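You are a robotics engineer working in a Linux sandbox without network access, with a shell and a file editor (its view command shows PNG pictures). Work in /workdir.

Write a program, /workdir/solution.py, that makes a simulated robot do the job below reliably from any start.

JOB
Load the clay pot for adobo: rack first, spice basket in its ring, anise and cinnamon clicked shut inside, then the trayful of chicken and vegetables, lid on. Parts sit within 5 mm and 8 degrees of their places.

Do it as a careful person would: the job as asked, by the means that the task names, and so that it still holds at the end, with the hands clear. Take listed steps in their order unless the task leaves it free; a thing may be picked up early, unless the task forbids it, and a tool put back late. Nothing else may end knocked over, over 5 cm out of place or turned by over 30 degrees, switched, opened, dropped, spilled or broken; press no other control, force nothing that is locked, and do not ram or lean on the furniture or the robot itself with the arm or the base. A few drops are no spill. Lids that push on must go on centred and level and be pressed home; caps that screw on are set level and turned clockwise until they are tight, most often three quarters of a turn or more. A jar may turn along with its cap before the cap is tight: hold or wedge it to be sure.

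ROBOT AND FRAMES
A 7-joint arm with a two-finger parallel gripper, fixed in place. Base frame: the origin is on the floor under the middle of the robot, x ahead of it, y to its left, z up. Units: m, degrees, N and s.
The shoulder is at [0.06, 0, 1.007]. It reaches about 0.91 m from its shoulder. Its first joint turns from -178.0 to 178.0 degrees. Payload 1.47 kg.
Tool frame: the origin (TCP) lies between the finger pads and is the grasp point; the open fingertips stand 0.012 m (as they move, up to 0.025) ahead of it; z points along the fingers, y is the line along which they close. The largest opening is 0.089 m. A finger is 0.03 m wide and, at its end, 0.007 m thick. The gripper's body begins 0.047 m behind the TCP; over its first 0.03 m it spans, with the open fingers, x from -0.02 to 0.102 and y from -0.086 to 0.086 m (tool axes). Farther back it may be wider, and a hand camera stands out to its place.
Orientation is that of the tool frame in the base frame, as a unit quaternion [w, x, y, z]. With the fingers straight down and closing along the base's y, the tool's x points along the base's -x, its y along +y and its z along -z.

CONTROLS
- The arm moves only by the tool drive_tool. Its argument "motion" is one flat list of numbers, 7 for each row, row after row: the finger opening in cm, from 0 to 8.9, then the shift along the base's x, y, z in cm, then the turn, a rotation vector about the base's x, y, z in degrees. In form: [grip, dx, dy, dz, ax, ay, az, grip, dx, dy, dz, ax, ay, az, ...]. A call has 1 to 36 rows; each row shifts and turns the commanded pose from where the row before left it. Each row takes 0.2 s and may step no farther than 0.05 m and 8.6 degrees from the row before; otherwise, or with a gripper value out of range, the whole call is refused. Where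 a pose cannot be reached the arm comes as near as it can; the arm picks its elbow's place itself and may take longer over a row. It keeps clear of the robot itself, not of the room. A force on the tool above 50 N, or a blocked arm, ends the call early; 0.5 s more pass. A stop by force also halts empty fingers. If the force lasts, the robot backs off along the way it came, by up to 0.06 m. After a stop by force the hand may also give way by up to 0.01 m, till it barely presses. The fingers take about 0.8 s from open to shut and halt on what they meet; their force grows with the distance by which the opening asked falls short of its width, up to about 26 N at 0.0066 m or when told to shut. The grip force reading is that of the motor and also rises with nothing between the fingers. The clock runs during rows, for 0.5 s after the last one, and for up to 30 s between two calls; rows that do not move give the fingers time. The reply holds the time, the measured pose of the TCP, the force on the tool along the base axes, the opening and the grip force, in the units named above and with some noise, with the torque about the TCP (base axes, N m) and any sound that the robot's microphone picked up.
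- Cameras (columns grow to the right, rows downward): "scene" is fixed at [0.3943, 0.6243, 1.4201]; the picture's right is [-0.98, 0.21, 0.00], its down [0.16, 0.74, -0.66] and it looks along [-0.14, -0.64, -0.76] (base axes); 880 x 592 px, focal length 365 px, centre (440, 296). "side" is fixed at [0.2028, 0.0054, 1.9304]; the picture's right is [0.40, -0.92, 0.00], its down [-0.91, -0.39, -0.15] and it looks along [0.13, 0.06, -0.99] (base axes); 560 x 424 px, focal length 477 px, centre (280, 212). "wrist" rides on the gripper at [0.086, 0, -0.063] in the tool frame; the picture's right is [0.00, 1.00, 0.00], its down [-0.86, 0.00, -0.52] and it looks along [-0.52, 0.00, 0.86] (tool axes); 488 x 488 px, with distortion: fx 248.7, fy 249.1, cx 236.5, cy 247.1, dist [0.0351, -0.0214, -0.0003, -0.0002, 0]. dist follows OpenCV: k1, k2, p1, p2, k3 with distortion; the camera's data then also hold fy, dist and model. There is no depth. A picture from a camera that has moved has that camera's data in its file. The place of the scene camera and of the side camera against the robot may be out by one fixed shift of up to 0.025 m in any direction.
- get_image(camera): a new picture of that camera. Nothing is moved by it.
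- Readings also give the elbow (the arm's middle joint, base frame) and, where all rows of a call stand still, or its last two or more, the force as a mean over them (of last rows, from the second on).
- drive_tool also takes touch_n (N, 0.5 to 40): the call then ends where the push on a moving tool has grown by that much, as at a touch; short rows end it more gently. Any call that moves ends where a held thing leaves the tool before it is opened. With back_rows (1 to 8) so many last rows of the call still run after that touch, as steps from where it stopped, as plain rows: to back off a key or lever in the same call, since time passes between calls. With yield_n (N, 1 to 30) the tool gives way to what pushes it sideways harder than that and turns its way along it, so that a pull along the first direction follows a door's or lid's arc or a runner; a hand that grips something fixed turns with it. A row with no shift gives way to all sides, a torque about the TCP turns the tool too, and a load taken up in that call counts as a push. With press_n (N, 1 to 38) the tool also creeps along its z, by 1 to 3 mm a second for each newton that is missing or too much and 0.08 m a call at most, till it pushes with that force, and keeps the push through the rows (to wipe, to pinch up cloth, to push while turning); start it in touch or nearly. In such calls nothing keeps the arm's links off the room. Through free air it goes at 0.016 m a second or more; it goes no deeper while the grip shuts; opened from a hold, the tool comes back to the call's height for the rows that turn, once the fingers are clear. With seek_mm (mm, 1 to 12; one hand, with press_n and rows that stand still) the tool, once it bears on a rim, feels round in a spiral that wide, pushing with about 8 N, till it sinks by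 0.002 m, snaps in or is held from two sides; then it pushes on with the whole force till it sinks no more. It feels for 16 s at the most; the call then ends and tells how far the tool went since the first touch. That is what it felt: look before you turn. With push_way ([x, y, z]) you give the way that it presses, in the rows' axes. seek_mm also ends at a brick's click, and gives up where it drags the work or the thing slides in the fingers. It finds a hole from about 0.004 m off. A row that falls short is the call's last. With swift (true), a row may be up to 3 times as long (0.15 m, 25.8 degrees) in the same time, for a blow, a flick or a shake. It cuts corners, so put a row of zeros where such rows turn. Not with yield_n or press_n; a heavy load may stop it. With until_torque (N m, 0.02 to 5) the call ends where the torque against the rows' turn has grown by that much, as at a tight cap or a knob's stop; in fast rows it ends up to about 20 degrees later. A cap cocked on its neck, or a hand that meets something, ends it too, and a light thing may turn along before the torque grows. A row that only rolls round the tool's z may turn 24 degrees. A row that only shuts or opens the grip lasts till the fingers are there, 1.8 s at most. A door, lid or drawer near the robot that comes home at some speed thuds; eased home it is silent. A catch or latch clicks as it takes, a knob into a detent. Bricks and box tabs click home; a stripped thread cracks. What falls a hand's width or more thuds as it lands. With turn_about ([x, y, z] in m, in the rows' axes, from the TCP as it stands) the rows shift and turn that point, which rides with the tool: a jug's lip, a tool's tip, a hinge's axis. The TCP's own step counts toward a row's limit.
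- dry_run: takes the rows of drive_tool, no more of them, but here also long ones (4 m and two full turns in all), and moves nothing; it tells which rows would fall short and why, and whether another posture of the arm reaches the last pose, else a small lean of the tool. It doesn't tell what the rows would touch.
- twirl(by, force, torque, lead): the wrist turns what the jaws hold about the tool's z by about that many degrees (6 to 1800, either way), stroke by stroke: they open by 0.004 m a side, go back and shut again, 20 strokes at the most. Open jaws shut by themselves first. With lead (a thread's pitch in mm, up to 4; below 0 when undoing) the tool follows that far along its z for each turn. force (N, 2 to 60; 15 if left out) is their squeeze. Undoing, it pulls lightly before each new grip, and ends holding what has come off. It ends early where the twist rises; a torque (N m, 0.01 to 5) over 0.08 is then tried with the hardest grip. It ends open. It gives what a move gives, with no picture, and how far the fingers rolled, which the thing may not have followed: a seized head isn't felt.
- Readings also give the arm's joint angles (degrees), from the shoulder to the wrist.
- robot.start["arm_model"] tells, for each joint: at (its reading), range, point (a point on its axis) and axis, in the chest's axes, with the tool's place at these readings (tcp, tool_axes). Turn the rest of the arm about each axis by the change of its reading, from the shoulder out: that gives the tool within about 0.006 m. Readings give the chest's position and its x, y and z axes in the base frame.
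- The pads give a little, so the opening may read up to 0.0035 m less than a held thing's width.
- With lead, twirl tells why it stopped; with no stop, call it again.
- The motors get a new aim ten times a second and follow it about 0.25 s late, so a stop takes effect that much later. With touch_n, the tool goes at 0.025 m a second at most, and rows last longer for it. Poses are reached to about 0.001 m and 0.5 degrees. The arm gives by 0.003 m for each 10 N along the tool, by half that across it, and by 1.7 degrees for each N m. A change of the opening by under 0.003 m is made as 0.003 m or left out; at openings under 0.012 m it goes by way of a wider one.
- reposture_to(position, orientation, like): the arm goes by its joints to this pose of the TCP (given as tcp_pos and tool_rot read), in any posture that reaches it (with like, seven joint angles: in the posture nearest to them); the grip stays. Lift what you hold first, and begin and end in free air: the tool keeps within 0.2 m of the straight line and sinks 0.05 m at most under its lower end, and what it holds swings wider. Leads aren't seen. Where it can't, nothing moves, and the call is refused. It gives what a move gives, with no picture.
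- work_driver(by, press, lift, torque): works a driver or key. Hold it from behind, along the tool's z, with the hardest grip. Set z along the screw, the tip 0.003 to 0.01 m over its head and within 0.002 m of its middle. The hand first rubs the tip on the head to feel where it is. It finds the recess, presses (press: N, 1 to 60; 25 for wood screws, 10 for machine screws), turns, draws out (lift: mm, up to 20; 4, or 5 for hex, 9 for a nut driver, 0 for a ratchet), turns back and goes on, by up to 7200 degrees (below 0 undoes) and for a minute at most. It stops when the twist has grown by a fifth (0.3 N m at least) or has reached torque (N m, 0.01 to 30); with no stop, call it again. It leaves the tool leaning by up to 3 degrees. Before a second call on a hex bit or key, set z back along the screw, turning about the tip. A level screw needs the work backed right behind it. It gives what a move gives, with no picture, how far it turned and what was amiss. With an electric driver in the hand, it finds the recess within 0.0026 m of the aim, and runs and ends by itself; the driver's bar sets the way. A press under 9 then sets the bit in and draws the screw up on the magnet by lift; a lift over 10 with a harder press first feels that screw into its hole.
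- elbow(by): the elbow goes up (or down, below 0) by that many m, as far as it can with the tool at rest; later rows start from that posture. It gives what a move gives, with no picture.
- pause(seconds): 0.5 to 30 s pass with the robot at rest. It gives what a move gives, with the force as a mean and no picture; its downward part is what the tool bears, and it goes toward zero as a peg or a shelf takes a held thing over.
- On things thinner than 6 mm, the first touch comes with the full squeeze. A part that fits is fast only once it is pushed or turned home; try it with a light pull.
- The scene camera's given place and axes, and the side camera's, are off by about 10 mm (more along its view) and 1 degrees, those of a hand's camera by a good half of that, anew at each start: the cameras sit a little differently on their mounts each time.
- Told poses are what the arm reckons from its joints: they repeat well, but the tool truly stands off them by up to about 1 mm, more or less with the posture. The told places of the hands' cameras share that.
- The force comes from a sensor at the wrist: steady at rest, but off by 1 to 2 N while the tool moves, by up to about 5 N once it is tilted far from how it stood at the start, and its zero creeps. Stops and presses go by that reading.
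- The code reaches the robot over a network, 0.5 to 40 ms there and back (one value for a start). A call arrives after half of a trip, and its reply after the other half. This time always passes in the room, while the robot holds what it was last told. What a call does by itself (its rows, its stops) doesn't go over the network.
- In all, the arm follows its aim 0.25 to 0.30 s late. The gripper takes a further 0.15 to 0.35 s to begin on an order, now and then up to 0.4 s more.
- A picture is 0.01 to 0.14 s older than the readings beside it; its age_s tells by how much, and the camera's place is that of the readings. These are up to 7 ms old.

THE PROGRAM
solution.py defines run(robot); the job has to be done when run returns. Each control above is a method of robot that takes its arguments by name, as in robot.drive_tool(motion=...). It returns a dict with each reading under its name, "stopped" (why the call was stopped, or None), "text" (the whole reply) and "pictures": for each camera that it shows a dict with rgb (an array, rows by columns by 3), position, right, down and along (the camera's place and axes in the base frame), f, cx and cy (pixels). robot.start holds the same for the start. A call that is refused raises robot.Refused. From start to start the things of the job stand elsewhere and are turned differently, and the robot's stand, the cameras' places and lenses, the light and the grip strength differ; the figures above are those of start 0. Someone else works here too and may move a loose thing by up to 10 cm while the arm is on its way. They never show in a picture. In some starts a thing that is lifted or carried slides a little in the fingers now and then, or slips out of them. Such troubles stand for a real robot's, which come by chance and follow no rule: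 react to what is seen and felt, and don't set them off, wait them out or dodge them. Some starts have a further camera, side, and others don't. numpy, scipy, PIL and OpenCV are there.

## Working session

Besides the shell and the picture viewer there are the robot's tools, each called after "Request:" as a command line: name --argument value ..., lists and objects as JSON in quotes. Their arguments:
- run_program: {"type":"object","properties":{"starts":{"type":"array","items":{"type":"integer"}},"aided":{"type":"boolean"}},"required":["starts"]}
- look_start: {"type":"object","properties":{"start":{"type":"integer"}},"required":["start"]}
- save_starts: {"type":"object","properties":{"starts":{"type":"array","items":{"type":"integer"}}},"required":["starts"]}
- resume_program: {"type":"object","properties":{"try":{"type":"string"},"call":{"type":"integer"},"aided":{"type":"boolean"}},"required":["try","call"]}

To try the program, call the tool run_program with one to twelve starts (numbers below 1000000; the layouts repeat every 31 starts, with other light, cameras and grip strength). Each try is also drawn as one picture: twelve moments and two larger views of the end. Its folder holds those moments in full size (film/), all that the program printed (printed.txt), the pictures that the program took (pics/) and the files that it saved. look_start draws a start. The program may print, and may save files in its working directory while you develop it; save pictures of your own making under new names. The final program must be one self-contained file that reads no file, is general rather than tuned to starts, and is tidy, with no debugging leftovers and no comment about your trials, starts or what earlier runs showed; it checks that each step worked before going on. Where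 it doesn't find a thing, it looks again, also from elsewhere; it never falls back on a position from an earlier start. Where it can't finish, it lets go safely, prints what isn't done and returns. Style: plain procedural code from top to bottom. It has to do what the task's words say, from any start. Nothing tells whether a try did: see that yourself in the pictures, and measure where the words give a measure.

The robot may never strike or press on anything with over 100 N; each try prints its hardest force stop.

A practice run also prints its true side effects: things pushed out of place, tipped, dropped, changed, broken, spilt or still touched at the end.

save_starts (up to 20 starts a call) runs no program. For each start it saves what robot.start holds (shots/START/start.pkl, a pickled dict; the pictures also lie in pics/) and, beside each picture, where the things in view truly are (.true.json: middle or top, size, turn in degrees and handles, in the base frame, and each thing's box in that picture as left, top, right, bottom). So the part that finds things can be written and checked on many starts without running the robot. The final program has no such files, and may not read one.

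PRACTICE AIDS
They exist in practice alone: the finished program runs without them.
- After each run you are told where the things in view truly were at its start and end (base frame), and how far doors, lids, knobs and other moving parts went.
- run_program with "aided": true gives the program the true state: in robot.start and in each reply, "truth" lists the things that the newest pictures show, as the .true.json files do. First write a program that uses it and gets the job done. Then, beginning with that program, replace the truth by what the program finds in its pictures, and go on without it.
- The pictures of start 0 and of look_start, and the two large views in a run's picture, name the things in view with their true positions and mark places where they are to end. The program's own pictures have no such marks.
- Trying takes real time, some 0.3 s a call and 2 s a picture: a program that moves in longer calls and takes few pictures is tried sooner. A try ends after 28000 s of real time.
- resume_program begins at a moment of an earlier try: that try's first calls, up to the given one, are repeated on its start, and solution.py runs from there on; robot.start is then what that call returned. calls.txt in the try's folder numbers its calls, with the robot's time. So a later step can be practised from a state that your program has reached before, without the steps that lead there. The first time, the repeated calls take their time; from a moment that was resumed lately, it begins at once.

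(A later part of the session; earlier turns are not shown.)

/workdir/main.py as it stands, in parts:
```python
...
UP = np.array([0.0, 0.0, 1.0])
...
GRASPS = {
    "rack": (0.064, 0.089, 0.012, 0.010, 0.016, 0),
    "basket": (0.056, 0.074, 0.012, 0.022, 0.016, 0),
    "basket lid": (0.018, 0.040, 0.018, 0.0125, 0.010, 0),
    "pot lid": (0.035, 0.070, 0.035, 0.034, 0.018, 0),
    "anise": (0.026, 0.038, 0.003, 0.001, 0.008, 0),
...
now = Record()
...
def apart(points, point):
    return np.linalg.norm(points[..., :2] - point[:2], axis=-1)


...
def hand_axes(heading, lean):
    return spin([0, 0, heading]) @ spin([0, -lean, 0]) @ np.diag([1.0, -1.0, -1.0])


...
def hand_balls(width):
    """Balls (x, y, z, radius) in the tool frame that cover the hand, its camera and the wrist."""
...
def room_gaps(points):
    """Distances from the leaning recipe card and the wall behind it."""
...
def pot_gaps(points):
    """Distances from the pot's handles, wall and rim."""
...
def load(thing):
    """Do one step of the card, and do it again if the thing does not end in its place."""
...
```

```bash
cd /workdir && for s in 44 46 47 48 49; do echo == $s; tac runs/020_start$s/notes.txt | awk '{print} /INJECTED/{exit}' | tac | grep -E "plan_grasp|find view|close_on|STOPPED|touch_n" | head -11 | cut -c1-150; done; echo; grep -B12 -A14 "left the tool" runs/020_start49/notes.txt | cut -c1-170
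```

```text
== 44
  move [ 0.353  -0.0114  0.8718] 262 0  off [  4.4 153.2   0.5] F [0.1, -0.2, -0.5] w 0.0135 [ 26 -19   0 153   0  46  45] 397.8 STOPPED
 find view48 0.12 <pot [ 0.4102 -0.0491] s0.84> err [-0.8 -0.1] dz 0 tilt 0
 find view49 0.06 <drumstick [0.3553 0.153 ] 4 s0.71> err [-0.7 -4. ] dz 18 tilt 82
  => plan_grasp <drumstick [0.3553 0.153 ] 4> () ([0.3254 0.1509 0.7729],4,0)
  find view50 0.015 <drumstick [0.3572 0.1546] 4 s0.68> err [ 1.2 -2.4] dz 18 tilt 82
  find view51 0.015 <drumstick [0.3582 0.155 ] 4 s0.60> err [ 2.2 -2. ] dz 18 tilt 82
  move [0.3283 0.1529 0.7729] {'step': 0.004, 'touch_n': 4} off [-0.3  0.1  4.3] F [-0.5, -0.5, 1.5] w 0.0449 [ 18  -6  12 162   3  25  23] 431.8 STOP
  => plan_grasp <drumstick [0.3582 0.155 ] 4> (4) ([0.3283 0.1529 0.7729],-12,0)
  find view52 0.015 <drumstick [0.3577 0.1546] 6 s0.69> err [ 1.7 -2.4] dz 18 tilt 82
  find view53 0.015 <drumstick [0.358 0.155] 7 s0.63> err [ 2. -2.] dz 18 tilt 82
  move [0.3282 0.1513 0.7729] {'step': 0.004, 'touch_n': 4} off [-0.5  0.8  4.4] F [-0.2, -0.1, 1.0] w 0.0449 [ 15  -7  16 162   4  24  38] 440.7 STOP
== 46
  move [ 0.4494 -0.3887  0.8727] -53.31 0  off [114.3  -0.4   0.5] F [-0.1, 0.4, -0.2] w 0.0515 [-39  38   2  80  -2  63  17] 90.7 STOPPED
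 find view12 0.12 <pot [0.4041 0.033 ] s0.87> err [ 0.1 -0. ] dz 0 tilt 0
 find view13 0.06 <rack [ 0.5682 -0.388 ] s0.66> err [-1.8  0. ] dz 3 tilt 5
  => plan_grasp <rack [ 0.5682 -0.388 ]> () ([ 0.5682 -0.388   0.7695],-37.36,0)
  find view14 0.015 <rack [ 0.5692 -0.3893] s0.49> err [-0.8 -1.3] dz 3 tilt 5
  find view15 0.06 <rack [ 0.5683 -0.3879] s0.53> err [-1.7  0.1] dz 3 tilt 5
  => plan_grasp <rack [ 0.5683 -0.3879]> () ([ 0.5683 -0.3879  0.7695],-37.35,0)
  find view16 0.015 <rack [ 0.5684 -0.3888] s0.40> err [-1.6 -0.8] dz 3 tilt 5
  find view17 0.06 <rack [ 0.569 -0.388] s0.42> err [-1. -0.] dz 3 tilt 5
  find view17 0.19 <rack [ 0.569 -0.388] s0.42> err [-1. -0.] dz 3 tilt 5
  find view18 0.06 <rack [ 0.649  -0.4935] s0.19> err [  79.  -105.5] dz 3 tilt 5
== 47
  move [0.4973 0.276  0.8719] 142 0  off [-207.3  106.6   -0.4] F [-0.4, -0.2, 0.3] w 0.0136 [ 50   3   9 130  -1  47 -22] 384.4 STOPPED
 find view45 0.12 <pot [0.459  0.2681] s0.84> err [-1.  -0.9] dz 0 tilt 0
 find view46 0.06 <drumstick [0.2821 0.4029] 49 s0.55> err [ 2.1 -4.1] dz 10 tilt 88
  => plan_grasp <drumstick [0.2821 0.4029] 49> () ([0.2625 0.3802 0.7729],49,0)
  find view47 0.015 <drumstick [0.2824 0.4039] 50 s0.57> err [ 2.4 -3.1] dz 10 tilt 88
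  find view48 0.015 <drumstick [0.2816 0.4029] 50 s0.49> err [ 1.6 -4.1] dz 10 tilt 88
  move [0.2623 0.38   0.7729] {'step': 0.004, 'touch_n': 4} off [ 1.3  1.3 29.6] F [-0.4, -0.2, 0.5] w 0.0444 [ 56   9   6 136  -2  35  14] 416.7 STOP
  => plan_grasp <drumstick [0.2816 0.4029] 50> (49) ([0.2623 0.38   0.7729],74,0)
  find view49 0.015 <drumstick [0.2822 0.4044] 49 s0.45> err [ 2.2 -3.6] dz 18 tilt 81
  find view50 0.015 <drumstick [0.2832 0.4054] 49 s0.46> err [ 3.2 -2.6] dz 18 tilt 81
  move [0.2636 0.3827 0.7729] {'step': 0.004, 'touch_n': 4} off [-0.6 -0.7 25.5] F [-0.5, 0.0, 0.3] w 0.0444 [ 54  10   8 136  -2  34 -11] 424.3 STOPP
== 48
  move [0.0658 0.6294 0.873 ] 41 21  off [57.1 58.  -0.2] F [0.1, 0.1, 0.5] w 0.0099 [ 89  39  -1  83 -20  46  60] 220.8 STOPPED
 find view30 0.12 <pot [0.3933 0.2488] s0.84> err [ 1.3 -0.2] dz 0 tilt 0
 find view31 0.06 <cinnamon [0.1121 0.6712] 141 s0.15> err [ 0.1 -5.8] dz 0 tilt 0
 find view31 0.19 <cinnamon [0.1121 0.6712] 141 s0.15> err [ 0.1 -5.8] dz 0 tilt 0
 find view32 0.06 <cinnamon [0.1111 0.6802] 69 s0.19> err [-0.9  3.2] dz 0 tilt 0
 find view32 0.19 <cinnamon [0.1111 0.6802] 69 s0.19> err [-0.9  3.2] dz 0 tilt 0
   find view33 0.12 <spice tray [0.2364 0.6822] 136 s0.87> err [1.4 1.2] dz 0 tilt 0
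   find view33 0.16 <basket lid [0.2253 0.6907] s0.84> err [0.3 0.7] dz 0 tilt 0
   find view33 0.16 <cinnamon [0.1088 0.676 ] 9 s0.23> err [-3.2 -1. ] dz 0 tilt 0
  find view34 0.06 <cinnamon [0.1094 0.6832] 88 s0.16> err [-2.6  6.2] dz 0 tilt 0
  find view34 0.19 <cinnamon [0.1094 0.6832] 88 s0.16> err [-2.6  6.2] dz 0 tilt 0
== 49
  move [0.4465 0.1393 0.8856] 124 0  off [52.6  1.1 -0.2] F [0.5, 0.2, 0.2] w 0.0439 [  16    4    2  126    0   49 -106] 174.8 STOPPED
 find view21 0.12 <pot [ 0.4052 -0.124 ] s0.85> err [ 1.2 -1. ] dz 0 tilt 0
 find view22 0.06 <basket [0.4779 0.1172] s0.67> err [-4.1 -4.8] dz 6 tilt 26
  => plan_grasp <basket [0.4779 0.1172]> () ([0.4779 0.1172 0.7872],15.67,0)
  find view23 0.015 <basket [0.4788 0.1193] s0.47> err [-3.2 -2.7] dz 6 tilt 26
   find view24 0.12 <spice tray [0.6295 0.2174] 90 s0.89> err [1.5 0.4] dz 0 tilt 0
   find view24 0.16 <basket lid [0.6287 0.2309] s0.85> err [ 0.7 -0.1] dz 0 tilt 0
   find view24 0.16 <basket [0.4977 0.2938] s0.46> err [ 15.7 171.8] dz 6 tilt 26
   find view24 0.16 <cinnamon [0.6652 0.3014] 171 s0.65> err [ 1.2 -0.6] dz 0 tilt 90
   find view24 0.16 <anise [0.5908 0.3039] 9 s0.52> err [ 0.8 -1.1] dz 0 tilt 0
  find view25 0.06 <basket [0.4782 0.1174] s0.54> err [-3.8 -4.6] dz 6 tilt 26

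  move [0.3758 0.1874 0.9634]  off [-0.1  0.   0. ] F [-0.3, -0.1, 0.9] w 0.0888 [ 31 -33   0 154   0  42   0] 68.4 
  move [0.42   0.0031 0.96  ] 0.5 0  off [-0.5  0.6  0.1] F [0.3, 0.2, 0.4] w 0.0888 [  1 -21   0 139   0  62   0] 71.0 
  move [ 0.4527 -0.5346  0.92  ] -42.39 18  off [-0.2 -0.2  0. ] F [0.1, -0.1, 0.7] w 0.0888 [-54  28  -1  93   7  42 -16] 75.6 
  move [ 0.6438 -0.533   0.8732] -42.39 18  off [0.1 0.3 0.2] F [0.1, -0.1, 1.1] w 0.0888 [-41  67  -3  34   2  61   0] 78.0 
  find view10 0.015 <rack [ 0.6449 -0.5355] s0.82> err [-0.1 -1.5] dz 0 tilt 0
  move [ 0.6433 -0.5341  0.8132] {'step': 0.03} off [-0.  -0.3 -0.7] F [0.2, 0.0, 0.6] w 0.0888 [-42  70  -2  38   3  54  -1] 79.7 
  find view11 0.015 <rack [ 0.6451 -0.5358] s0.80> err [ 0.1 -1.8] dz 0 tilt 0
  move [ 0.6435 -0.5343  0.7732] {'step': 0.004, 'touch_n': 4} off [-0.6 -0.   0.7] F [0.5, -0.1, 0.8] w 0.0888 [-42  73  -2  40   3  50  -1] 82.8 
 => approach True
 => close_on <rack [ 0.6451 -0.5358]> True
 PUT_IN <rack [ 0.6451 -0.5358]>
  => plan_release <rack [ 0.6451 -0.5358]> (-59.79,0.008)
  STOP stopped in row 5: the held thing left the tool; the commanded pose is now the measured one
  move [ 0.6432 -0.5341  0.8771] -42.39 18  off [-0.2 -0.5 -0. ] F [0.3, 0.1, 0.8] w 0.052 [-42  68  -3  31   3  63  -1] 87.7 STOPPED
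  move [ 0.643  -0.5346  0.89  ]  off [-0.2  0.3  0. ] F [0.2, 0.0, 1.0] w 0.0788 [-42  72  -2  22   2  68   0] 93.0 
 => put_in False
 move [ 0.6428 -0.5343  0.9   ]  off [-0.5  0.2 -0.2] F [0.3, 0.0, 0.9] w 0.0788 [-42  71  -2  23   2  68   0] 94.5 
 move [ 0.4527 -0.5358  0.92  ]  off [0.6 0.3 0.2] F [0.2, -0.2, 1.0] w 0.0788 [-55  28   1  93   6  42 -16] 96.9 
 move [ 0.356  -0.1065  0.9932] -19.79 18  off [-0.2 -0.5 -0.9] F [-0.4, -0.6, 0.8] w 0.0788 [-19 -48  -1 157   0  53   0] 100.4 
 move [ 0.356  -0.1065  0.9932] -19.79 18  off [ 0.2 -0.1 -0.9] F [0.1, -0.3, 0.9] w 0.0888 [-20 -48   0 157   0  53   0] 103.7 
 find view12 0.12 <pot [ 0.405  -0.1237] s0.91> err [ 1.  -0.7] dz 0 tilt 0
 move [ 0.3562 -0.1066  0.9923]  off [-0.7  0.5  0.5] F [-0.3, 0.2, 0.9] w 0.0888 [-20 -48   0 157   0  53   0] 105.3 
 move [ 0.4523 -0.4856  0.9925] -42.54 24  off [-1.  -1.  -0.4] F [0.4, -0.1, 1.3] w 0.0888 [-53  13   1 105   6  38 -14] 110.0 
 move [ 0.5879 -0.4844  0.9925] -42.54 24  off [-0.  -0.2  0.2] F [0.3, -0.1, 1.0] w 0.0888 [-43  32   0  78  -1  46   1] 112.0 
 find view13 0.06 <rack [ 0.6457 -0.533 ] s0.85> err [-0.3 -1. ] dz 0 tilt 0
 APPROACH <rack [ 0.6457 -0.533 ]> () 0.01
  => plan_grasp <rack [ 0.6457 -0.533 ]> () ([ 0.6441 -0.5315  0.7732],-42.3,18)
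```

```bash
cd /workdir && cat > g1.py <<'E'
from nl import *
import nl,glob,re
from main import *
out={}
for d in sorted(glob.glob('runs/01[569]_start*')):
    V=nl.load(d[5:]); t=open(d+'/notes.txt').read()
    for m in re.finditer(r'plan_grasp <([a-z ]+) \[.*?\(\[([^\]]*)\],([-\d.]+),([-\d.]+)\)',t):
        k=m[1]; p=np.array(m[2].split(),float); h,l=float(m[3]),float(m[4]); b=hand_balls(GRASPS[k][1]); c=p+b[:,:3]@hand_axes(h,l).T
        R=np.arange(0,0.101,0.0125); P=np.vstack([c+r*UP for r in R]); rad=np.tile(b[:,3],len(R))
        out.setdefault(k,[]).append(((room_gaps(P)-rad).min(),(pot_gaps(P)-rad).min(),apart(p,now.pot),l))
for k,a in out.items(): a=np.array(a); print(k,len(a),'room min %.3f pot min %.3f r min %.3f lean max %d'%(a[:,0].min(),a[:,1].min(),a[:,2].min(),a[:,3].max()))
E
python3 g1.py
```

```text
rack 22 room min 0.016 pot min 0.188 r min 0.442 lean max 42
basket 23 room min 0.013 pot min 0.139 r min 0.340 lean max 33
anise 22 room min 0.056 pot min 0.260 r min 0.463 lean max 18
cinnamon 22 room min 0.014 pot min 0.283 r min 0.492 lean max 45
basket lid 23 room min 0.015 pot min 0.213 r min 0.396 lean max 15
drumstick 44 room min 0.111 pot min 0.030 r min 0.233 lean max 3
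shiitake 45 room min 0.152 pot min 0.146 r min 0.366 lean max 0
onion 23 room min 0.129 pot min 0.217 r min 0.418 lean max 0
ginger 22 room min 0.042 pot min 0.089 r min 0.273 lean max 0
garlic 22 room min 0.100 pot min 0.154 r min 0.361 lean max 0
pot lid 24 room min 0.105 pot min 0.105 r min 0.301 lean max 0
```

```bash
cd /workdir && wc -l main.py && sed -n 1,400p main.py
```

```text
1093 main.py
"""Load the clay pot for adobo, guided by the wrist camera and the wrist's force sensor.

Lengths are in m, angles in degrees. Levels are heights above the table. The hand's attitude is a
heading (the side on which its camera stands) and a lean of the fingers toward that side.
"""

from collections import defaultdict
from itertools import combinations
from types import SimpleNamespace as Record

import cv2
import numpy as np
from scipy.optimize import least_squares
from scipy.spatial.transform import Rotation

SHOULDER = np.array([0.06, 0.0])
UP = np.array([0.0, 0.0, 1.0])
WIDE_OPEN = 0.089
TABLE = 0.74
TRAY_FLOOR, POT_FLOOR, RACK_TOP, POT_MIDDLE, CARRY_LEVEL, TRAVEL_LEVEL = 0.004, 0.008, 0.015, 0.06, 0.103, 0.18
CARD_HALF_WIDTH, CARD_HEIGHT, CARD_SLOPE, WALL_BEHIND_CARD = 0.21, 0.266, 0.558, 0.196

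# Round parts are known by their circles: (radius, height above the foot).
CIRCLES = {
    "pot": [(0.1005, 0.008), (0.1155, 0.072), (0.1255, 0.082), (0.130, 0.082)],
    "rack": [(0.096, 0.006), (0.031, 0.0245)],
    "rack edge": [(0.096, 0.006)],
    "basket": [(0.0248, 0.0375), (0.0273, 0.0375)],
    "basket lid": [(0.031, 0.0075), (0.009, 0.020), (0.0078, 0.023)],
    "pot lid": [(0.1225, 0.004)],
    "knob": [(0.018, 0.047)],
}

# Other things are known by outline and colour. An outline is a row of discs (place on the long axis,
# radius), a straight breadth on either side of that axis, and its height above the foot.
OUTLINES = {
    "anise": ([(0, 0.0115)], 0, 0.002),
    "cinnamon": ([(-0.009, 0.0075), (0.009, 0.0075)], 0, 0.003),
    "drumstick": ([(-0.037, 0.006), (-0.012, 0.012), (0.008, 0.0195), (0.022, 0.021), (0.036, 0.016)], 0, 0.018),
    "shiitake": ([(0, 0.0205)], 0, 0.006),
    "upturned shiitake": ([(0, 0.018)], 0, 0.017),
    "onion": ([(0, 0.0215)], 0, 0.009),
    "upturned onion": ([(0, 0.023)], 0, 0.023),
    "ginger": ([(-0.011, 0.0125), (0.011, 0.0125)], 0, 0.011),
    "garlic": ([(0, 0.020)], 0, 0.019),
    "spice tray": ([(-0.104, 0.015), (0.104, 0.015)], 0.059, 0.012),
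    "food tray": ([(-0.129, 0.015), (0.129, 0.015)], 0.094, 0.012),
}

# A second way to know a thing that is no longer as it was laid out.
OTHER_LOOKS = {"shiitake": "upturned shiitake", "onion": "upturned onion", "pot lid": "knob"}

# The turn after which an outline that is not round looks the same again.
PERIODS = {"anise": 45, "cinnamon": 180, "drumstick": 360, "ginger": 180, "spice tray": 180, "food tray": 180}

# Mean and spread of log(red / green), log(blue / green) and log brightness against the surroundings.
COLOURS = {
    "anise": [((0.33, -0.4, -1.8), (0.3, 0.37, 0.6)), ((0.45, -0.35, -2.4), (0.25, 0.25, 0.55))],
    "cinnamon": [((0.49, -0.63, -0.95), (0.15, 0.25, 0.65))],
    "drumstick": [((0.13, -0.1, 0.1), (0.05, 0.13, 0.6)), ((0.33, -0.1, -0.3), (0.13, 0.13, 0.7))],
    "shiitake": [((0.3, -0.52, -0.95), (0.15, 0.33, 0.7))],
    "upturned shiitake": [((0.19, -0.44, -0.15), (0.04, 0.09, 0.6))],
    "onion": [((0.6, 0.2, -0.7), (0.25, 0.22, 1.0))],
    "upturned onion": [((0.065, 0.05, 0.1), (0.032, 0.06, 0.7))],
    "ginger": [((0.205, -0.46, 0), (0.042, 0.12, 0.7))],
    "garlic": [((0.055, -0.14, 0.1), (0.038, 0.12, 1.0))],
    "spice tray": [((-0.01, -0.01, 0), (0.04, 0.06, 1.0))],
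    "food tray": [((0.08, -0.65, 0), (0.05, 0.25, 1.0))],
}

# The score from which a match counts.
SURE = {"pot": 0.45, "rack": 0.5, "rack edge": 0.45, "basket": 0.62, "basket lid": 0.55, "pot lid": 0.55,
        "knob": 0.45, "anise": 0.21, "cinnamon": 0.35, "drumstick": 0.36, "shiitake": 0.35, "onion": 0.25,
        "ginger": 0.33, "garlic": 0.28, "upturned shiitake": 0.42, "upturned onion": 0.3,
        "spice tray": 0.3, "food tray": 0.3}

# A loose thing that has just been set down in the shade of the pot need only show faintly.
FAINT = 0.15

# Width between the pads, opening on the way down, how far under the width to close,
# height of the fingertips above the foot, depth of pad in use, and the grasp's place on the long axis.
GRASPS = {
    "rack": (0.064, 0.089, 0.012, 0.010, 0.016, 0),
    "basket": (0.056, 0.074, 0.012, 0.022, 0.016, 0),
    "basket lid": (0.018, 0.040, 0.018, 0.0125, 0.010, 0),
    "pot lid": (0.035, 0.070, 0.035, 0.034, 0.018, 0),
    "anise": (0.026, 0.038, 0.003, 0.001, 0.008, 0),
    "cinnamon": (0.014, 0.032, 0.004, 0.001, 0.009, 0),
    "drumstick": (0.021, 0.045, 0.007, 0.004, 0.020, -0.03),
    "shiitake": (0.041, 0.060, 0.003, 0.002, 0.015, 0),
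    "onion": (0.047, 0.064, 0.004, 0.002, 0.015, 0),
    "ginger": (0.026, 0.037, 0.004, 0.002, 0.015, 0),
    "garlic": (0.041, 0.060, 0.004, 0.008, 0.020, 0),
}

# Height, then the level of the foot in the pot: for a last look, when let go, and at rest.
LEVELS = {
    "rack": (0.026, 0.030, POT_FLOOR, POT_FLOOR),
    "basket": (0.038, 0.041, RACK_TOP, RACK_TOP),
    "basket lid": (0.023, 0.060, 0.047, 0.046),
    "pot lid": (0.053, 0.090, 0.073, 0.073),
    "anise": (0.009, 0.065, 0.055, 0.019),
    "cinnamon": (0.010, 0.062, 0.047, 0.028),
    "drumstick": (0.038, 0.040, 0.016, RACK_TOP),
    "shiitake": (0.021, 0.040, 0.016, RACK_TOP),
    "onion": (0.025, 0.040, 0.016, RACK_TOP),
    "ginger": (0.019, 0.040, 0.016, RACK_TOP),
    "garlic": (0.039, 0.040, 0.016, RACK_TOP),
}

# The recipe card's steps: what, how far from the pot's middle, and how far round from its back.
STEPS = [
    ("rack", 0, 0),
    ("basket", 0, 0),
    ("anise", 0, 0),
    ("cinnamon", 0, 0),
    ("basket lid", 0, 0),
    ("drumstick", 0.062, 7),
    ("drumstick", 0.062, 171),
    ("shiitake", 0.071, -50),
    ("shiitake", 0.071, -124),
    ("onion", 0.069, 111),
    ("ginger", 0.071, 72),
    ("garlic", 0.071, -87),
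    ("pot lid", 0, 0),
]
SPICES = ("cinnamon", "anise")
FOOD = ("drumstick", "onion", "shiitake", "garlic", "ginger")
TRAY_LOADS = {"spice tray": ("basket lid", "basket", *SPICES), "food tray": FOOD}

# All that the robot knows at the moment.
now = Record()


class Stuck(Exception):
    """The job cannot go on."""


# ---------------------------------------------------------------- geometry

def spin(degrees):
    return cv2.Rodrigues(np.radians(np.asarray(degrees, float)))[0]


def unit(degrees):
    return np.array([np.cos(np.radians(degrees)), np.sin(np.radians(degrees))])


def angle(vector):
    return np.degrees(np.arctan2(vector[1], vector[0]))


def wrap(degrees):
    return (degrees + 180) % 360 - 180


def apart(points, point):
    return np.linalg.norm(points[..., :2] - point[:2], axis=-1)


def bearing(point):
    return angle(point[:2] - SHOULDER)


def at_level(point, level):
    return np.r_[point[:2], TABLE + level]


def outline_distance(points, discs, breadth, turn):
    """Distance from an outline about the origin, below zero inside it."""
    places, radii = np.array(discs).T
    along, across = points @ unit(turn), np.maximum(np.abs(points @ unit(turn + 90)) - breadth, 0)
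    return np.hypot(along - np.clip(along, places[0], places[-1]), across) - np.interp(along, places, radii)


def star_distance(points, turn):
    """Distance from the outline of the anise's eight-pointed star."""
    radius, rays = np.linalg.norm(points, axis=-1), (angle(np.moveaxis(points, -1, 0)) - turn) / 45
    return (radius - 0.009 - 0.01 * np.abs(rays % 1 - 0.5)) / np.hypot(1, 0.013 / np.maximum(radius, 0.008))


def discs_of(kind):
    return OUTLINES[kind][0] if kind in OUTLINES else [(0, max(CIRCLES[kind])[0])]


def is_long(thing):
    return len(discs_of(thing.kind)) > 1


def distance_from(points, thing):
    breadth = OUTLINES[thing.kind][1] if thing.kind in OUTLINES else 0
    return outline_distance(points[..., :2] - thing.at, discs_of(thing.kind), breadth, thing.turn)


def first(kind):
    return next(thing for thing in now.things if thing.kind == kind)


def level_under(kind, point):
    """The level on which a thing of this kind would stand at this point."""
    kind = next((usual for usual, other in OTHER_LOOKS.items() if other == kind), kind)
    if kind not in LEVELS:
        return 0
    off_centre = apart(point, now.pot)
    if off_centre < {"pot lid": 0.05, "basket lid": 0.015}.get(kind, 0.022):
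        return LEVELS[kind][3]
    if off_centre < 0.12:
        return RACK_TOP if first("rack").done else POT_FLOOR
    return TRAY_FLOOR if any(distance_from(point, tray) < 0 for tray in now.trays) else 0


# ---------------------------------------------------------------- the arm and the room round it

def hand_axes(heading, lean):
    return spin([0, 0, heading]) @ spin([0, -lean, 0]) @ np.diag([1.0, -1.0, -1.0])


def tcp():
    return np.array(now.reply["tcp_pos"])


def tool_axes():
    w, x, y, z = now.reply["tool_rot"]
    return Rotation.from_quat([x, y, z, w]).as_matrix()


def attitude():
    axes = tool_axes()
    heading = angle(axes[:, 1]) + 90
    return heading, np.degrees(np.arctan2(axes[:2, 2] @ unit(heading), -axes[2, 2]))


def arm_chain(joints):
    """The tool's place and axes, and each joint's point and axis, at these joint angles."""
    model = now.robot.start["arm_model"]
    turn, shift = np.eye(3), np.array(now.robot.start["chest position"])
    points, axes = [], []
    for axis, point, change in zip(np.array(model["axis"]), np.array(model["point"]), joints - model["at"]):
        points.append(shift + turn @ point)
        axes.append(turn @ axis)
        step = spin(axis * change)
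        shift, turn = shift + turn @ (point - step @ point), turn @ step
    return shift + turn @ model["tcp"], turn @ np.array(model["tool_axes"]).T, np.array(points), np.array(axes)


def posture(point, heading, lean):
    """Joint angles for a pose with the elbow up and clear of all limits, or None."""
    wanted = hand_axes(heading, lean)
    joints = np.array([bearing(point), 20, 0, 80, 0, 70, wrap(bearing(point) - heading)], float)
    free = [0, 1, 3, 4, 5, 6]
    for _ in range(25):
        at, turn, points, axes = arm_chain(joints)
        miss = np.r_[point - at, 0.2 * Rotation.from_matrix(wanted @ turn.T).as_rotvec()]
        if np.linalg.norm(miss) < 3e-4:
            inside = (joints > [-170, -60, -1, 31, -110, 12, -165]) & (joints < [170, 100, 1, 166, 110, 150, 165])
            return joints if inside.all() else None
        slope = np.vstack([np.cross(axes, at - points).T, 0.2 * axes.T])[:, free]
        step = np.degrees(slope.T @ np.linalg.solve(slope @ slope.T + 1e-5 * np.eye(6), miss))
        joints[free] += step * min(1, 20 / np.abs(step).max())
    return None


def finger_tip(width):
    """How far the fingertips stand ahead of the TCP."""
    return np.sqrt(0.055 ** 2 - (width / 2 - 0.008) ** 2) - 0.030


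def hand_balls(width):
    """Balls (x, y, z, radius) in the tool frame that cover the hand, its camera and the wrist."""
    tip, half = finger_tip(width), width / 2
    knuckle = np.array([0.046 + 0.4 * width, -0.044 - 3.2 * width ** 2])
    root = np.array([half + 0.010, tip - 0.053])
    balls = [(0.092, 0, -0.084, 0.021), (-0.046, 0, -0.094, 0.013), (-0.046, 0, -0.110, 0.013)]
    balls += [(0, 0, z, 0.042) for z in np.arange(-0.29, -0.14, 0.035)]
    for side in (-1, 1):
        balls += [(x, side * (half + 0.0035), tip - 0.0035, 0.0035) for x in (-0.012, 0, 0.012)]
        balls += [(x, side * (half + 0.007), tip - back, 0.007)
                  for x in (-0.008, 0.008) for back in (0.017, 0.029, 0.041)]
        balls += [(0, side * y, z, 0.008) for y, z in np.linspace(root, knuckle, 4)]
        balls += [(0, side * 0.028, -0.071, 0.024), (0, side * 0.02, -0.115, 0.033)]
    return np.array(balls)


def room_gaps(points):
    """Distances from the leaning recipe card and the wall behind it."""
    ahead = (points[..., :2] - now.card) @ unit(now.facing)
    along = (points[..., :2] - now.card) @ unit(now.facing + 90)
    level = points[..., 2] - TABLE
    face = (CARD_SLOPE * level - ahead) / np.hypot(1, CARD_SLOPE)
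    card = np.max([np.abs(along) - CARD_HALF_WIDTH, face, -ahead, level - CARD_HEIGHT], axis=0)
    return np.minimum(card, WALL_BEHIND_CARD - ahead)


def pot_gaps(points):
    """Distances from the pot's handles, wall and rim."""
    section = np.c_[apart(points, now.pot), points[:, 2] - TABLE]
    gaps = [np.linalg.norm(points - at_level(now.pot + 0.14 * unit(now.facing + turn), 0.062), axis=1) - 0.013
            for turn in (-99, -90, -81, 81, 90, 99)]
    for start, end, thickness in (((0.105, 0.008), (0.121, 0.067), 0.005), ((0.128, 0.068), (0.128, 0.080), 0.003)):
        run = np.subtract(end, start)
        share = np.clip((section - start) @ run / (run @ run), 0, 1)
        gaps.append(np.linalg.norm(section - start - share[:, None] * run, axis=1) - thickness)
    return np.min(gaps, axis=0)


def thing_gaps(points, target):
    """Distances from the trays' rims and from all things but the target."""
    level = points[:, 2] - TABLE
    gaps = [np.ones(len(points))]
    gaps += [np.maximum(np.abs(distance_from(points, tray) + 0.004) - 0.005, level - 0.014) for tray in now.trays]
    for thing in now.things:
        if thing is not target and thing.at is not None and not (thing.kind == "rack" and thing.done):
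            gaps.append(np.maximum(distance_from(points, thing), level - thing.level - LEVELS[thing.kind][0]))
    return np.min(gaps, axis=0)


def crowding(point, heading, lean, width, target, rises=(0, 0.015, 0.04, 0.09)):
    """A cost that is zero where the hand has room at a pose and above it."""
    balls = hand_balls(width)
    centres = point + balls[:, :3] @ hand_axes(heading, lean).T
    points, radii = np.vstack([centres + rise * UP for rise in rises]), np.tile(balls[:, 3], len(rises))
    limits = ((room_gaps(points), 0.015, 3000), (pot_gaps(points), 0.005, 5000),
              (thing_gaps(points, target), 0.006, 2000))
    return sum(weight * max(0, margin - (gaps - radii).min()) for gaps, margin, weight in limits)


def cheapest(options):
    """Of the poses (cost, point, heading, lean), the cheapest that the arm reaches and can rise from."""
    for cost, point, heading, lean in sorted(options, key=lambda option: option[0]):
        if cost < 150 and all(posture(point + rise * UP, heading, lean) is not None for rise in (0, 0.1)):
            return point, heading, lean
    raise Stuck("there is no room for the hand")


# ---------------------------------------------------------------- motion

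def send(rows, **options):
    """Run rows of shift and turn with the present opening; true if none was stopped."""
    for start in range(0, len(rows), 36):
        motion = [float(value) for row in rows[start:start + 36] for value in (100 * now.opening, *row)]
        now.reply = now.robot.drive_tool(motion=motion, **options)
        now.heard += str(now.reply.get("heard"))
        if now.reply["stopped"]:
            return False
    return True


def still(count):
    return [np.zeros(6)] * count


def waypoints(point, heading, lean, step):
    """Poses on the straight way to a pose; the hand turns the way round that spares its last joint."""
    start, (heading0, lean0) = tcp(), attitude()
    heading0 = bearing(start) + wrap(heading0 - bearing(start))
    heading = bearing(point) + wrap(heading - bearing(point))
    count = int(max(np.linalg.norm(point - start) / step, np.hypot(heading - heading0, lean - lean0) / 7)) + 1
    poses = np.linspace([*start, heading0, lean0], [*point, heading, lean], count + 1)[1:]
    return [(pose[:3], pose[3], pose[4]) for pose in poses]


def move(point, heading=None, lean=None, step=0.03, **options):
    if heading is None:
        heading, lean = now.heading, now.lean
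    now.heading, now.lean = heading, lean
    rows, before, axes = [], tcp(), tool_axes()
    for place, *turned in waypoints(point, heading, lean, step):
        turn = Rotation.from_matrix(hand_axes(*turned) @ axes.T).as_rotvec(degrees=True)
        parts = int(np.linalg.norm(turn) / 8) + 1
        rows += [np.r_[100 * (place - before), turn] / parts] * parts
        before, axes = place, hand_axes(*turned)
    return send(rows + still(2), **options)


def rise_to(level):
    return tcp()[2] > TABLE + level - 0.005 or move(at_level(tcp(), level))


def grip(opening):
    """Set the opening and wait till the fingers stand."""
    now.opening = float(np.clip(opening, 0, WIDE_OPEN))
    width = None
    for _ in range(6):
        undisturbed = send(still(6 if width is None else 2))
        before, width = width, now.reply["width"] if undisturbed else None
        if undisturbed and (abs(width - now.opening) < 0.001 or before and abs(width - before) < 0.0006):
            break


def holding():
    """Whether something is between the pads; a grip that has gone slack is taken up first."""
    if now.reply["width"] < now.opening + 0.0008:
        grip(now.opening - 0.003)
    return now.reply["width"] > now.opening + 0.0008


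def swing(point, heading, lean):
    """Go by the joints, into a fresh posture, to a pose in free air or to the nearest that suits the arm."""
    for pull in (0, 0.02, -0.02, 0.04, -0.04, 0.07, -0.07, 0.1, -0.1, 0.15):
        place = point - pull * np.r_[unit(bearing(point)), 0]
```

```bash
cd /workdir && sed -n 400,760p main.py
```

```text
        place = point - pull * np.r_[unit(bearing(point)), 0]
        joints = posture(place, heading, lean)
        if joints is not None:
            x, y, z, w = Rotation.from_matrix(hand_axes(heading, lean)).as_quat().tolist()
            try:
                now.reply = now.robot.reposture_to(position=place.tolist(), orientation=[w, x, y, z],
                                                   like=joints.tolist())
            except now.robot.Refused:
                continue
            return move(place, heading, lean)
    return move(point, heading, lean)


def draw_in():
    """Bring the wrist out from under the wall shelf in a straight line, and only then right the arm."""
    near = at_level(SHOULDER + 0.32 * unit(bearing(tcp())), 0.22)
    move(near, *attitude())
    swing(near, bearing(near), 0)


def in_lane(point):
    """The nearest point that lies well in front of the card."""
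    ahead = (point[:2] - now.card) @ unit(now.facing)
    return point - max(0, ahead + 0.10) * np.r_[unit(now.facing), 0]


def travel(point, heading, lean, opening):
    """Bring the empty hand to a pose: straight if that is short and free, else along the lane."""
    rise_to(0.12)
    direct = apart(tcp(), point) < 0.15 and abs(wrap(heading - now.heading)) < 60 and all(
        crowding(*pose, max(opening, now.opening), None, rises=(0,)) < 25
        for pose in waypoints(point, heading, lean, 0.03))
    if not direct:
        rise_to(TRAVEL_LEVEL - 0.02)
        move(in_lane(at_level(tcp(), max(TRAVEL_LEVEL, tcp()[2] - TABLE))))
        if abs(wrap(bearing(point) - bearing(tcp()))) > 65:
            swing(at_level(SHOULDER + 0.36 * unit(now.facing), 0.22), now.facing, 0)
        swing(in_lane(at_level(point, max(TRAVEL_LEVEL, point[2] - TABLE))), heading, lean)
    if abs(opening - now.opening) > 0.003:
        grip(opening)
    if not move(point, heading, lean):
        raise Stuck("the hand met something on its way")


# ---------------------------------------------------------------- the wrist camera

def look():
    picture = now.robot.get_image(camera="wrist")["pictures"]["wrist"]
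    lens = np.array([[picture["f"], 0, picture["cx"]], [0, picture["fy"], picture["cy"]], [0, 0, 1.0]])
    return Record(rgb=picture["rgb"], lens=lens, dist=np.array(picture["dist"], float),
                  position=np.array(picture["position"]),
                  axes=np.array([picture["right"], picture["down"], picture["along"]]).T,
                  tcp=tcp(), tool=tool_axes(), width=now.reply["width"])


def camera_pose(view, mount):
    """The camera's true place and axes, given how it sits on its mount: a shift and a turn."""
    return view.position + view.axes @ mount[:3], view.axes @ spin(mount[3:])


def project(view, points, mount):
    position, axes = camera_pose(view, mount)
    seen = (points - position) @ axes
    flat = seen[..., :2] / np.maximum(seen[..., 2:], 1e-3)
    square = np.minimum((flat ** 2).sum(-1, keepdims=True), 2.5)
    return flat * (1 + view.dist[0] * square + view.dist[1] * square ** 2) * np.diag(view.lens)[:2] + view.lens[:2, 2]


def unhidden(view):
    """A mask of the pixels that the hand does not cover."""
    mask = np.ones(view.rgb.shape[:2], np.uint8)
    mask[-24:] = 0
    half, tip = view.width / 2, finger_tip(view.width)
    sections = [(0.016, half - 0.001, half + 0.009, tip + 0.001), (0.016, half - 0.001, half + 0.014, tip - 0.012),
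                (0.016, half - 0.002, half + 0.018, tip - 0.045), (0.018, 0.004, 0.06 + 0.8 * half, -0.055)]
    for side in (-1, 1):
        for pair in zip(sections, sections[1:]):
            corners = np.array([(way * x, side * y, z) for x, *ys, z in pair for y in ys for way in (-1, 1)])
            pixels = project(view, view.tcp + corners @ view.tool.T, now.mount)
            cv2.fillConvexPoly(mask, cv2.convexHull(pixels.round().astype(np.int32)), 0)
    return mask


def sample(view, points):
    """The picture's colours at a sheet of points, and which of them are in sight."""
    pixels = project(view, points, now.mount).astype(np.float32)
    image = cv2.remap(np.float32(view.rgb), pixels, None, cv2.INTER_CUBIC, borderMode=cv2.BORDER_REPLICATE)
    return np.maximum(image, 0), cv2.remap(unhidden(view), pixels, None, cv2.INTER_NEAREST) > 0


def fingertip_pixels(views, guesses):
    """Where the fingertips' front edges show: the fingers alone stay dark through all the views."""
    brightest = np.max([cv2.GaussianBlur(view.rgb.mean(2), (0, 0), 0.6) for view in views], axis=0)
    pixels = []
    for u, v in guesses.round().astype(int):
        patch = brightest[v - 32:v + 32, u - 32:u + 32]
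        low, high = np.percentile(patch, 3), np.median(patch[:8])
        _, labels, stats, _ = cv2.connectedComponentsWithStats(np.uint8(patch <= low + 0.3 * (high - low)))
        finger = labels == 1 + stats[1:, cv2.CC_STAT_AREA].argmax()
        row = np.argmax(finger.sum(1) >= 7)
        if not 4 <= row < len(patch) - 2:
            return None
        columns = np.flatnonzero(finger[row + 1])
        beyond = np.median(patch[row - 4:row - 2, columns])
        dark = np.clip((beyond - patch[row - 2:row + 2, columns]) / max(beyond - low, 1), 0, 1)
        pixels.append((u - 32 + columns.mean(), v - 30.5 + row - dark.mean(1).sum()))
    return np.array(pixels)


def calibrate(views):
    """Find how the camera sits on its mount from the fingertips and from the pot, seen from all sides."""
    play, sights = np.array([0.006] * 3 + [0.8] * 3 + [0.02] * 2), []
    tips = np.array([(0.015, side * (views[0].width / 2 + 0.004), finger_tip(views[0].width)) for side in (-1, 1)])
    tips = views[0].tcp + tips @ views[0].tool.T
    tip_pixels = fingertip_pixels(views, project(views[0], tips, np.zeros(6)))
    if tip_pixels is None:
        return False

    def misses(guess):
        mount, pot = guess[:6], at_level(now.pot + guess[6:], POT_MIDDLE)
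        return np.concatenate([guess / play, 2 * (project(views[0], tips, mount) - tip_pixels).ravel(),
                               *(project(view, pot, mount) - pixel for view, pixel in sights)])

    now.mount = least_squares(misses, np.zeros(8), x_scale=play).x[:6]
    for view in views:
        pot = match(view, "pot", now.pot, 0.03, 0, 0.001)
        if is_sure(pot) and apart(view.tcp, now.pot) < 0.1:
            sights.append((view, project(view, at_level(pot.at, POT_MIDDLE), now.mount)))
    fit = least_squares(misses, np.zeros(8), x_scale=play, loss="soft_l1", f_scale=2).x
    now.mount, now.pot = fit[:6], now.pot + fit[6:]
    return len(sights) >= 4


def textured_points(views):
    """Points in the room at which the lines of sight to a feature in two views meet."""
    sift, features, points = cv2.SIFT_create(contrastThreshold=0.015), [], [np.zeros((0, 3))]
    for view in views:
        keys, codes = sift.detectAndCompute(cv2.cvtColor(view.rgb, cv2.COLOR_RGB2GRAY), unhidden(view))
        if len(keys) > 1:
            flat = cv2.undistortPoints(np.array([[key.pt] for key in keys]), view.lens, view.dist)[:, 0]
            place, axes = camera_pose(view, now.mount)
            features.append((place, np.c_[flat, np.ones(len(keys))] @ axes.T, codes))
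    for (place_a, lines_a, codes_a), (place_b, lines_b, codes_b) in combinations(features, 2):
        hits = [best for best, runner_up in cv2.BFMatcher().knnMatch(codes_a, codes_b, k=2)
                if best.distance < 0.8 * runner_up.distance]
        a, b = lines_a[[hit.queryIdx for hit in hits]], lines_b[[hit.trainIdx for hit in hits]]
        normal = np.cross(a, b)
        size = np.linalg.norm(normal, axis=1) + 1e-9
        depth = (np.cross(place_b - place_a, b) * normal).sum(1) / size ** 2
        points.append((place_a + depth[:, None] * a)[np.abs(normal @ (place_b - place_a)) < 0.002 * size])
    return np.vstack(points)


# ---------------------------------------------------------------- finding things in a picture

def square_grid(half, pixel):
    steps = np.arange(-round(half / pixel), round(half / pixel) + 1) * pixel
    return np.dstack(np.meshgrid(steps, steps))


def top_view(view, grid, level, pixel):
    """The picture laid flat on a level: colours, what is in sight, and the run of its edges."""
    image, seen = sample(view, np.dstack([grid, np.full(grid.shape[:2], TABLE + level)]))
    grain = max(1, (view.position[2] - TABLE - level) / view.lens[0, 0] / pixel)
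    smooth = cv2.GaussianBlur(np.sqrt(image + 4), (0, 0), 0.8 * grain)
    dx, dy = (cv2.Sobel(smooth, cv2.CV_32F, *order) * grain / 8 for order in ((1, 0), (0, 1)))
    xx, yy, xy = (dx * dx).mean(2), (dy * dy).mean(2), (dx * dy).mean(2)
    weight = seen / (xx + yy + 0.08 ** 2)
    return image, seen, ((xx - yy) * weight, 2 * xy * weight)


def mean_under(values, weights, factor=1):
    kernel = np.float32(factor * weights / weights.sum())
    return cv2.filter2D(np.float32(values), -1, kernel, borderType=cv2.BORDER_CONSTANT)


def edge_match(edges, seen, distance):
    """For each place, how well the edges follow an outline that is given by its distances in pixels."""
    band = np.exp(-0.5 * (distance / 1.2) ** 2)
    ny, nx = np.gradient(distance)
    score = mean_under(edges[0], band, nx * nx - ny * ny) + mean_under(edges[1], band, 2 * nx * ny)
    return score / np.maximum(mean_under(seen, band), 0.5)


def colour_match(image, seen, kind, pixel):
    logs = np.log(cv2.GaussianBlur(image, (0, 0), 1.2) * 200 / now.white + 2)
    green = logs[..., 1]
    around = cv2.medianBlur(np.uint8(40 * np.where(seen, green, np.median(green))), 2 * round(0.04 / pixel) + 1) / 40
    tones = np.dstack([logs[..., 0] - green, logs[..., 2] - green, green - around])
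    return seen * np.max([np.exp(-0.5 * (((tones - mean) / spread) ** 2).sum(2)) for mean, spread in COLOURS[kind]], 0)


def circle_scores(view, kind, grid, stencil, level, pixel):
    scores = []
    for radius, height in CIRCLES[kind]:
        _, seen, edges = top_view(view, grid, level + height, pixel)
        scores.append(np.maximum(edge_match(edges, seen, (np.linalg.norm(stencil, axis=2) - radius) / pixel), 0.02))
    return [np.prod(scores, axis=0) ** (1 / len(scores))]


def outline_scores(view, kind, grid, stencil, level, pixel, turns):
    discs, breadth, height = OUTLINES[kind]
    image, seen, edges = top_view(view, grid, level + height, pixel)
    colour = colour_match(image, seen, kind, pixel)
    scores = []
    for turn in turns:
        distance = star_distance(stencil, turn) if kind == "anise" else outline_distance(stencil, discs, breadth, turn)
        distance = distance / pixel
        inside, outside = distance < 0, (distance > 1) & (distance < 6)
        filled = mean_under(colour, inside) / np.maximum(mean_under(seen, inside), 0.8)
        scores.append(filled * (0.25 + edge_match(edges, seen, distance)) * (1 - 0.7 * mean_under(colour, outside)))
    return scores


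def extent(kind):
    breadth = OUTLINES[kind][1] if kind in OUTLINES else 0
    return max(np.hypot(place, breadth) + radius for place, radius in discs_of(kind))


def odds(points, thing):
    """Zero where a thing cannot lie, and less than one where it has been sought in vain."""
    possible = room_gaps(np.dstack([points, np.full(points.shape[:2], TABLE)])) > 0
    possible &= np.abs(apart(points, now.pot) - 0.112) > 0.011
    for other in now.things:
        may_overlap = other is thing or other.done and other.kind in CIRCLES or {thing.kind, other.kind} <= set(SPICES)
        if other.at is not None and not may_overlap:
            possible &= distance_from(points, other) > 0.004
    return possible * 0.8 ** sum(apart(points, place) < 0.025 for place in now.lost[thing.kind][1:])


def match(view, kind, centre, reach, level, pixel, turns=(0,), thing=None):
    """The best match for a kind within reach of a point, at a place where the given thing can lie."""
    stencil = square_grid(extent(kind) + 7 * pixel, pixel)
    grid = centre[:2] + square_grid(reach + max(extent(kind) + 7 * pixel, 0.05), pixel)
    if kind in CIRCLES:
        scores = np.array(circle_scores(view, kind, grid, stencil, level, pixel))
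    else:
        scores = np.array(outline_scores(view, kind, grid, stencil, level, pixel, turns))
    scores *= (apart(grid, centre) <= reach) * (odds(grid, thing) if thing else 1)
    layer, row, column = np.unravel_index(scores.argmax(), scores.shape)
    near = np.s_[max(row - 3, 0):row + 4, max(column - 3, 0):column + 4]
    weight = np.maximum(scores[layer][near] - 0.9 * scores.max(), 1e-9)
    return Record(kind=kind, at=np.tensordot(weight, grid[near], 2) / weight.sum(), turn=turns[layer],
                  level=level, score=scores.max())


def find(view, kind, centre, reach, thing=None):
    """Search coarsely for a standing thing, then measure it on the level that it stands on."""
    pixel, turns = 0.001 if extent(kind) < 0.06 else 0.002, np.arange(0, PERIODS.get(kind, 1), 9)
    coarse = pixel if reach < 0.2 else 2 * pixel
    rough = match(view, kind, centre, reach, level_under(kind, centre), coarse, turns, thing)
    turns = rough.turn + np.arange(-8, 9) if kind in PERIODS else (0,)
    return match(view, kind, rough.at, 10 * pixel, level_under(kind, rough.at),
                 pixel / 2 if kind in CIRCLES else pixel, turns, thing)


def best_of(matches):
    return max(matches, key=lambda found: found.score)


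def is_sure(found):
    return found.score >= SURE[found.kind]


def update(thing, view, centre, reaches):
    """Look for a thing in ever wider circles round a point and note where it is; true if it was seen."""
    kinds = {thing.kind, OTHER_LOOKS.get(thing.kind, thing.kind) if thing.kind in now.fallen else thing.kind}
    for reach in reaches:
        found = best_of(find(view, kind, centre, reach, thing) for kind in kinds)
        if is_sure(found):
            thing.at, thing.turn, thing.level = found.at, found.turn, found.level
            return True
    return False


# ---------------------------------------------------------------- surveying the table

def find_card(views):
    """Fit the leaning card to the textured points; its paper gives the white of this light."""
    points = textured_points(views)
    level = points[:, 2] - TABLE
    points = points[(level > 0.01) & (level < CARD_HEIGHT) & (apart(points, now.pot) < 0.45)]
    fits = []
    for facing in np.arange(0, 360, 0.5):
        feet = points[:, :2] @ unit(facing) - CARD_SLOPE * (points[:, 2] - TABLE)
        support = np.exp(-0.5 * ((feet - feet[:, None]) / 0.003) ** 2).sum(0)
        fits += [(support.max(), facing, feet[support.argmax()])] if len(feet) else []
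    support, now.facing, foot = max(fits, default=(0, 0, 0))
    if support < 15:
        return False
    ahead, left = unit(now.facing), unit(now.facing + 90)
    middle = now.pot + (foot - now.pot @ ahead) * ahead
    along, level = np.meshgrid(np.arange(-0.35, 0.351, 0.002), np.arange(0.01, 0.2, 0.004))
    face = np.dstack([middle + along[..., None] * left + CARD_SLOPE * level[..., None] * ahead, TABLE + level])
    samples = [sample(view, face) for view in views]
    steps = sum((np.clip(np.log(image[:, 4:, 2] + 5) - np.log(image[:, :-4, 2] + 5), -0.3, 0.3)
                 * seen[:, 4:] * seen[:, :-4]).sum(0) for image, seen in samples)
    span = round(2 * CARD_HALF_WIDTH / 0.002)
    shift = along[0, 2 + np.argmax(steps[:-span] - steps[span:])] + CARD_HALF_WIDTH
    now.card = middle + shift * left
    paper = np.vstack([image[seen & (np.abs(along - shift) < 0.2)] for image, seen in samples])
    now.white = np.median(paper[paper.sum(1) > np.percentile(paper.sum(1), 60)], axis=0)
    return True


def find_anywhere(views, kind):
    return best_of(find(view, kind, view.position[:2], 0.5) for view in views)


def survey():
    """Look over the table from above, calibrate the camera round the pot, and find the large things."""
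    high, low = [], []
    for bearings, turns in (((55, 15, -25), (0, -100, 100, 150, 40)), ((-45, -5, 35, 75), (-50, 70, -140, 20, -20))):
        for heading in bearings:
            swing(at_level(SHOULDER + 0.46 * unit(heading), 0.39), heading, 31)
            high.append(look())
        pot = find_anywhere(high, "pot")
        if not is_sure(pot):
            continue
        now.pot = pot.at
        for turn, lean, back, level in zip(turns, (15, 10, 10, 0, 30), (0.04, 0.03, 0.03, 0.01, 0),
                                           (0.22, 0.19, 0.19, 0.19, 0.24)):
            heading = bearing(now.pot) + turn
            swing(at_level(now.pot - back * unit(heading), level), heading, lean)
            low.append(look())
        if calibrate(high + low) and find_card(high + low):
            break
    else:
        raise Stuck("the pot and its card were not found")
    now.trays = [tray for tray in (find_anywhere(high, kind) for kind in TRAY_LOADS) if is_sure(tray)]
    for thing in (first("rack"), first("pot lid")):
        found = find_anywhere(high, thing.kind)
        if is_sure(found):
            thing.at = found.at
    for tray in now.trays:
        take_stock(tray)


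def check_pot(view):
    """Measure the pot again; what lies in it goes with it if it has been shifted."""
    pot = find(view, "pot", now.pot, 0.12)
    if is_sure(pot):
        for thing in now.things:
            if thing.done and apart(pot.at, now.pot) > 0.005:
                thing.at = thing.at + pot.at - now.pot
        now.pot = pot.at
    return is_sure(pot)


def look_at(point, distance, turn=0):
    """Take a picture of a point, from as near straight above as the arm and the room allow."""
    options = []
    for heading in bearing(point) + np.arange(-140, 141, 20):
        for lean in range(0, 56, 6):
            axes = hand_axes(heading, lean)
            place = at_level(point, 0.01) - axes @ [0.086 - 0.34 * distance, 0, 0.94 * distance - 0.063]
            cost = abs(lean - 18) + 0.2 * abs(wrap(heading - bearing(point) - turn))
            options.append((cost + 10 * crowding(place, heading, lean, WIDE_OPEN, None, rises=(0,)), place, heading, lean))
    travel(*cheapest(options), WIDE_OPEN)
    return look()
```

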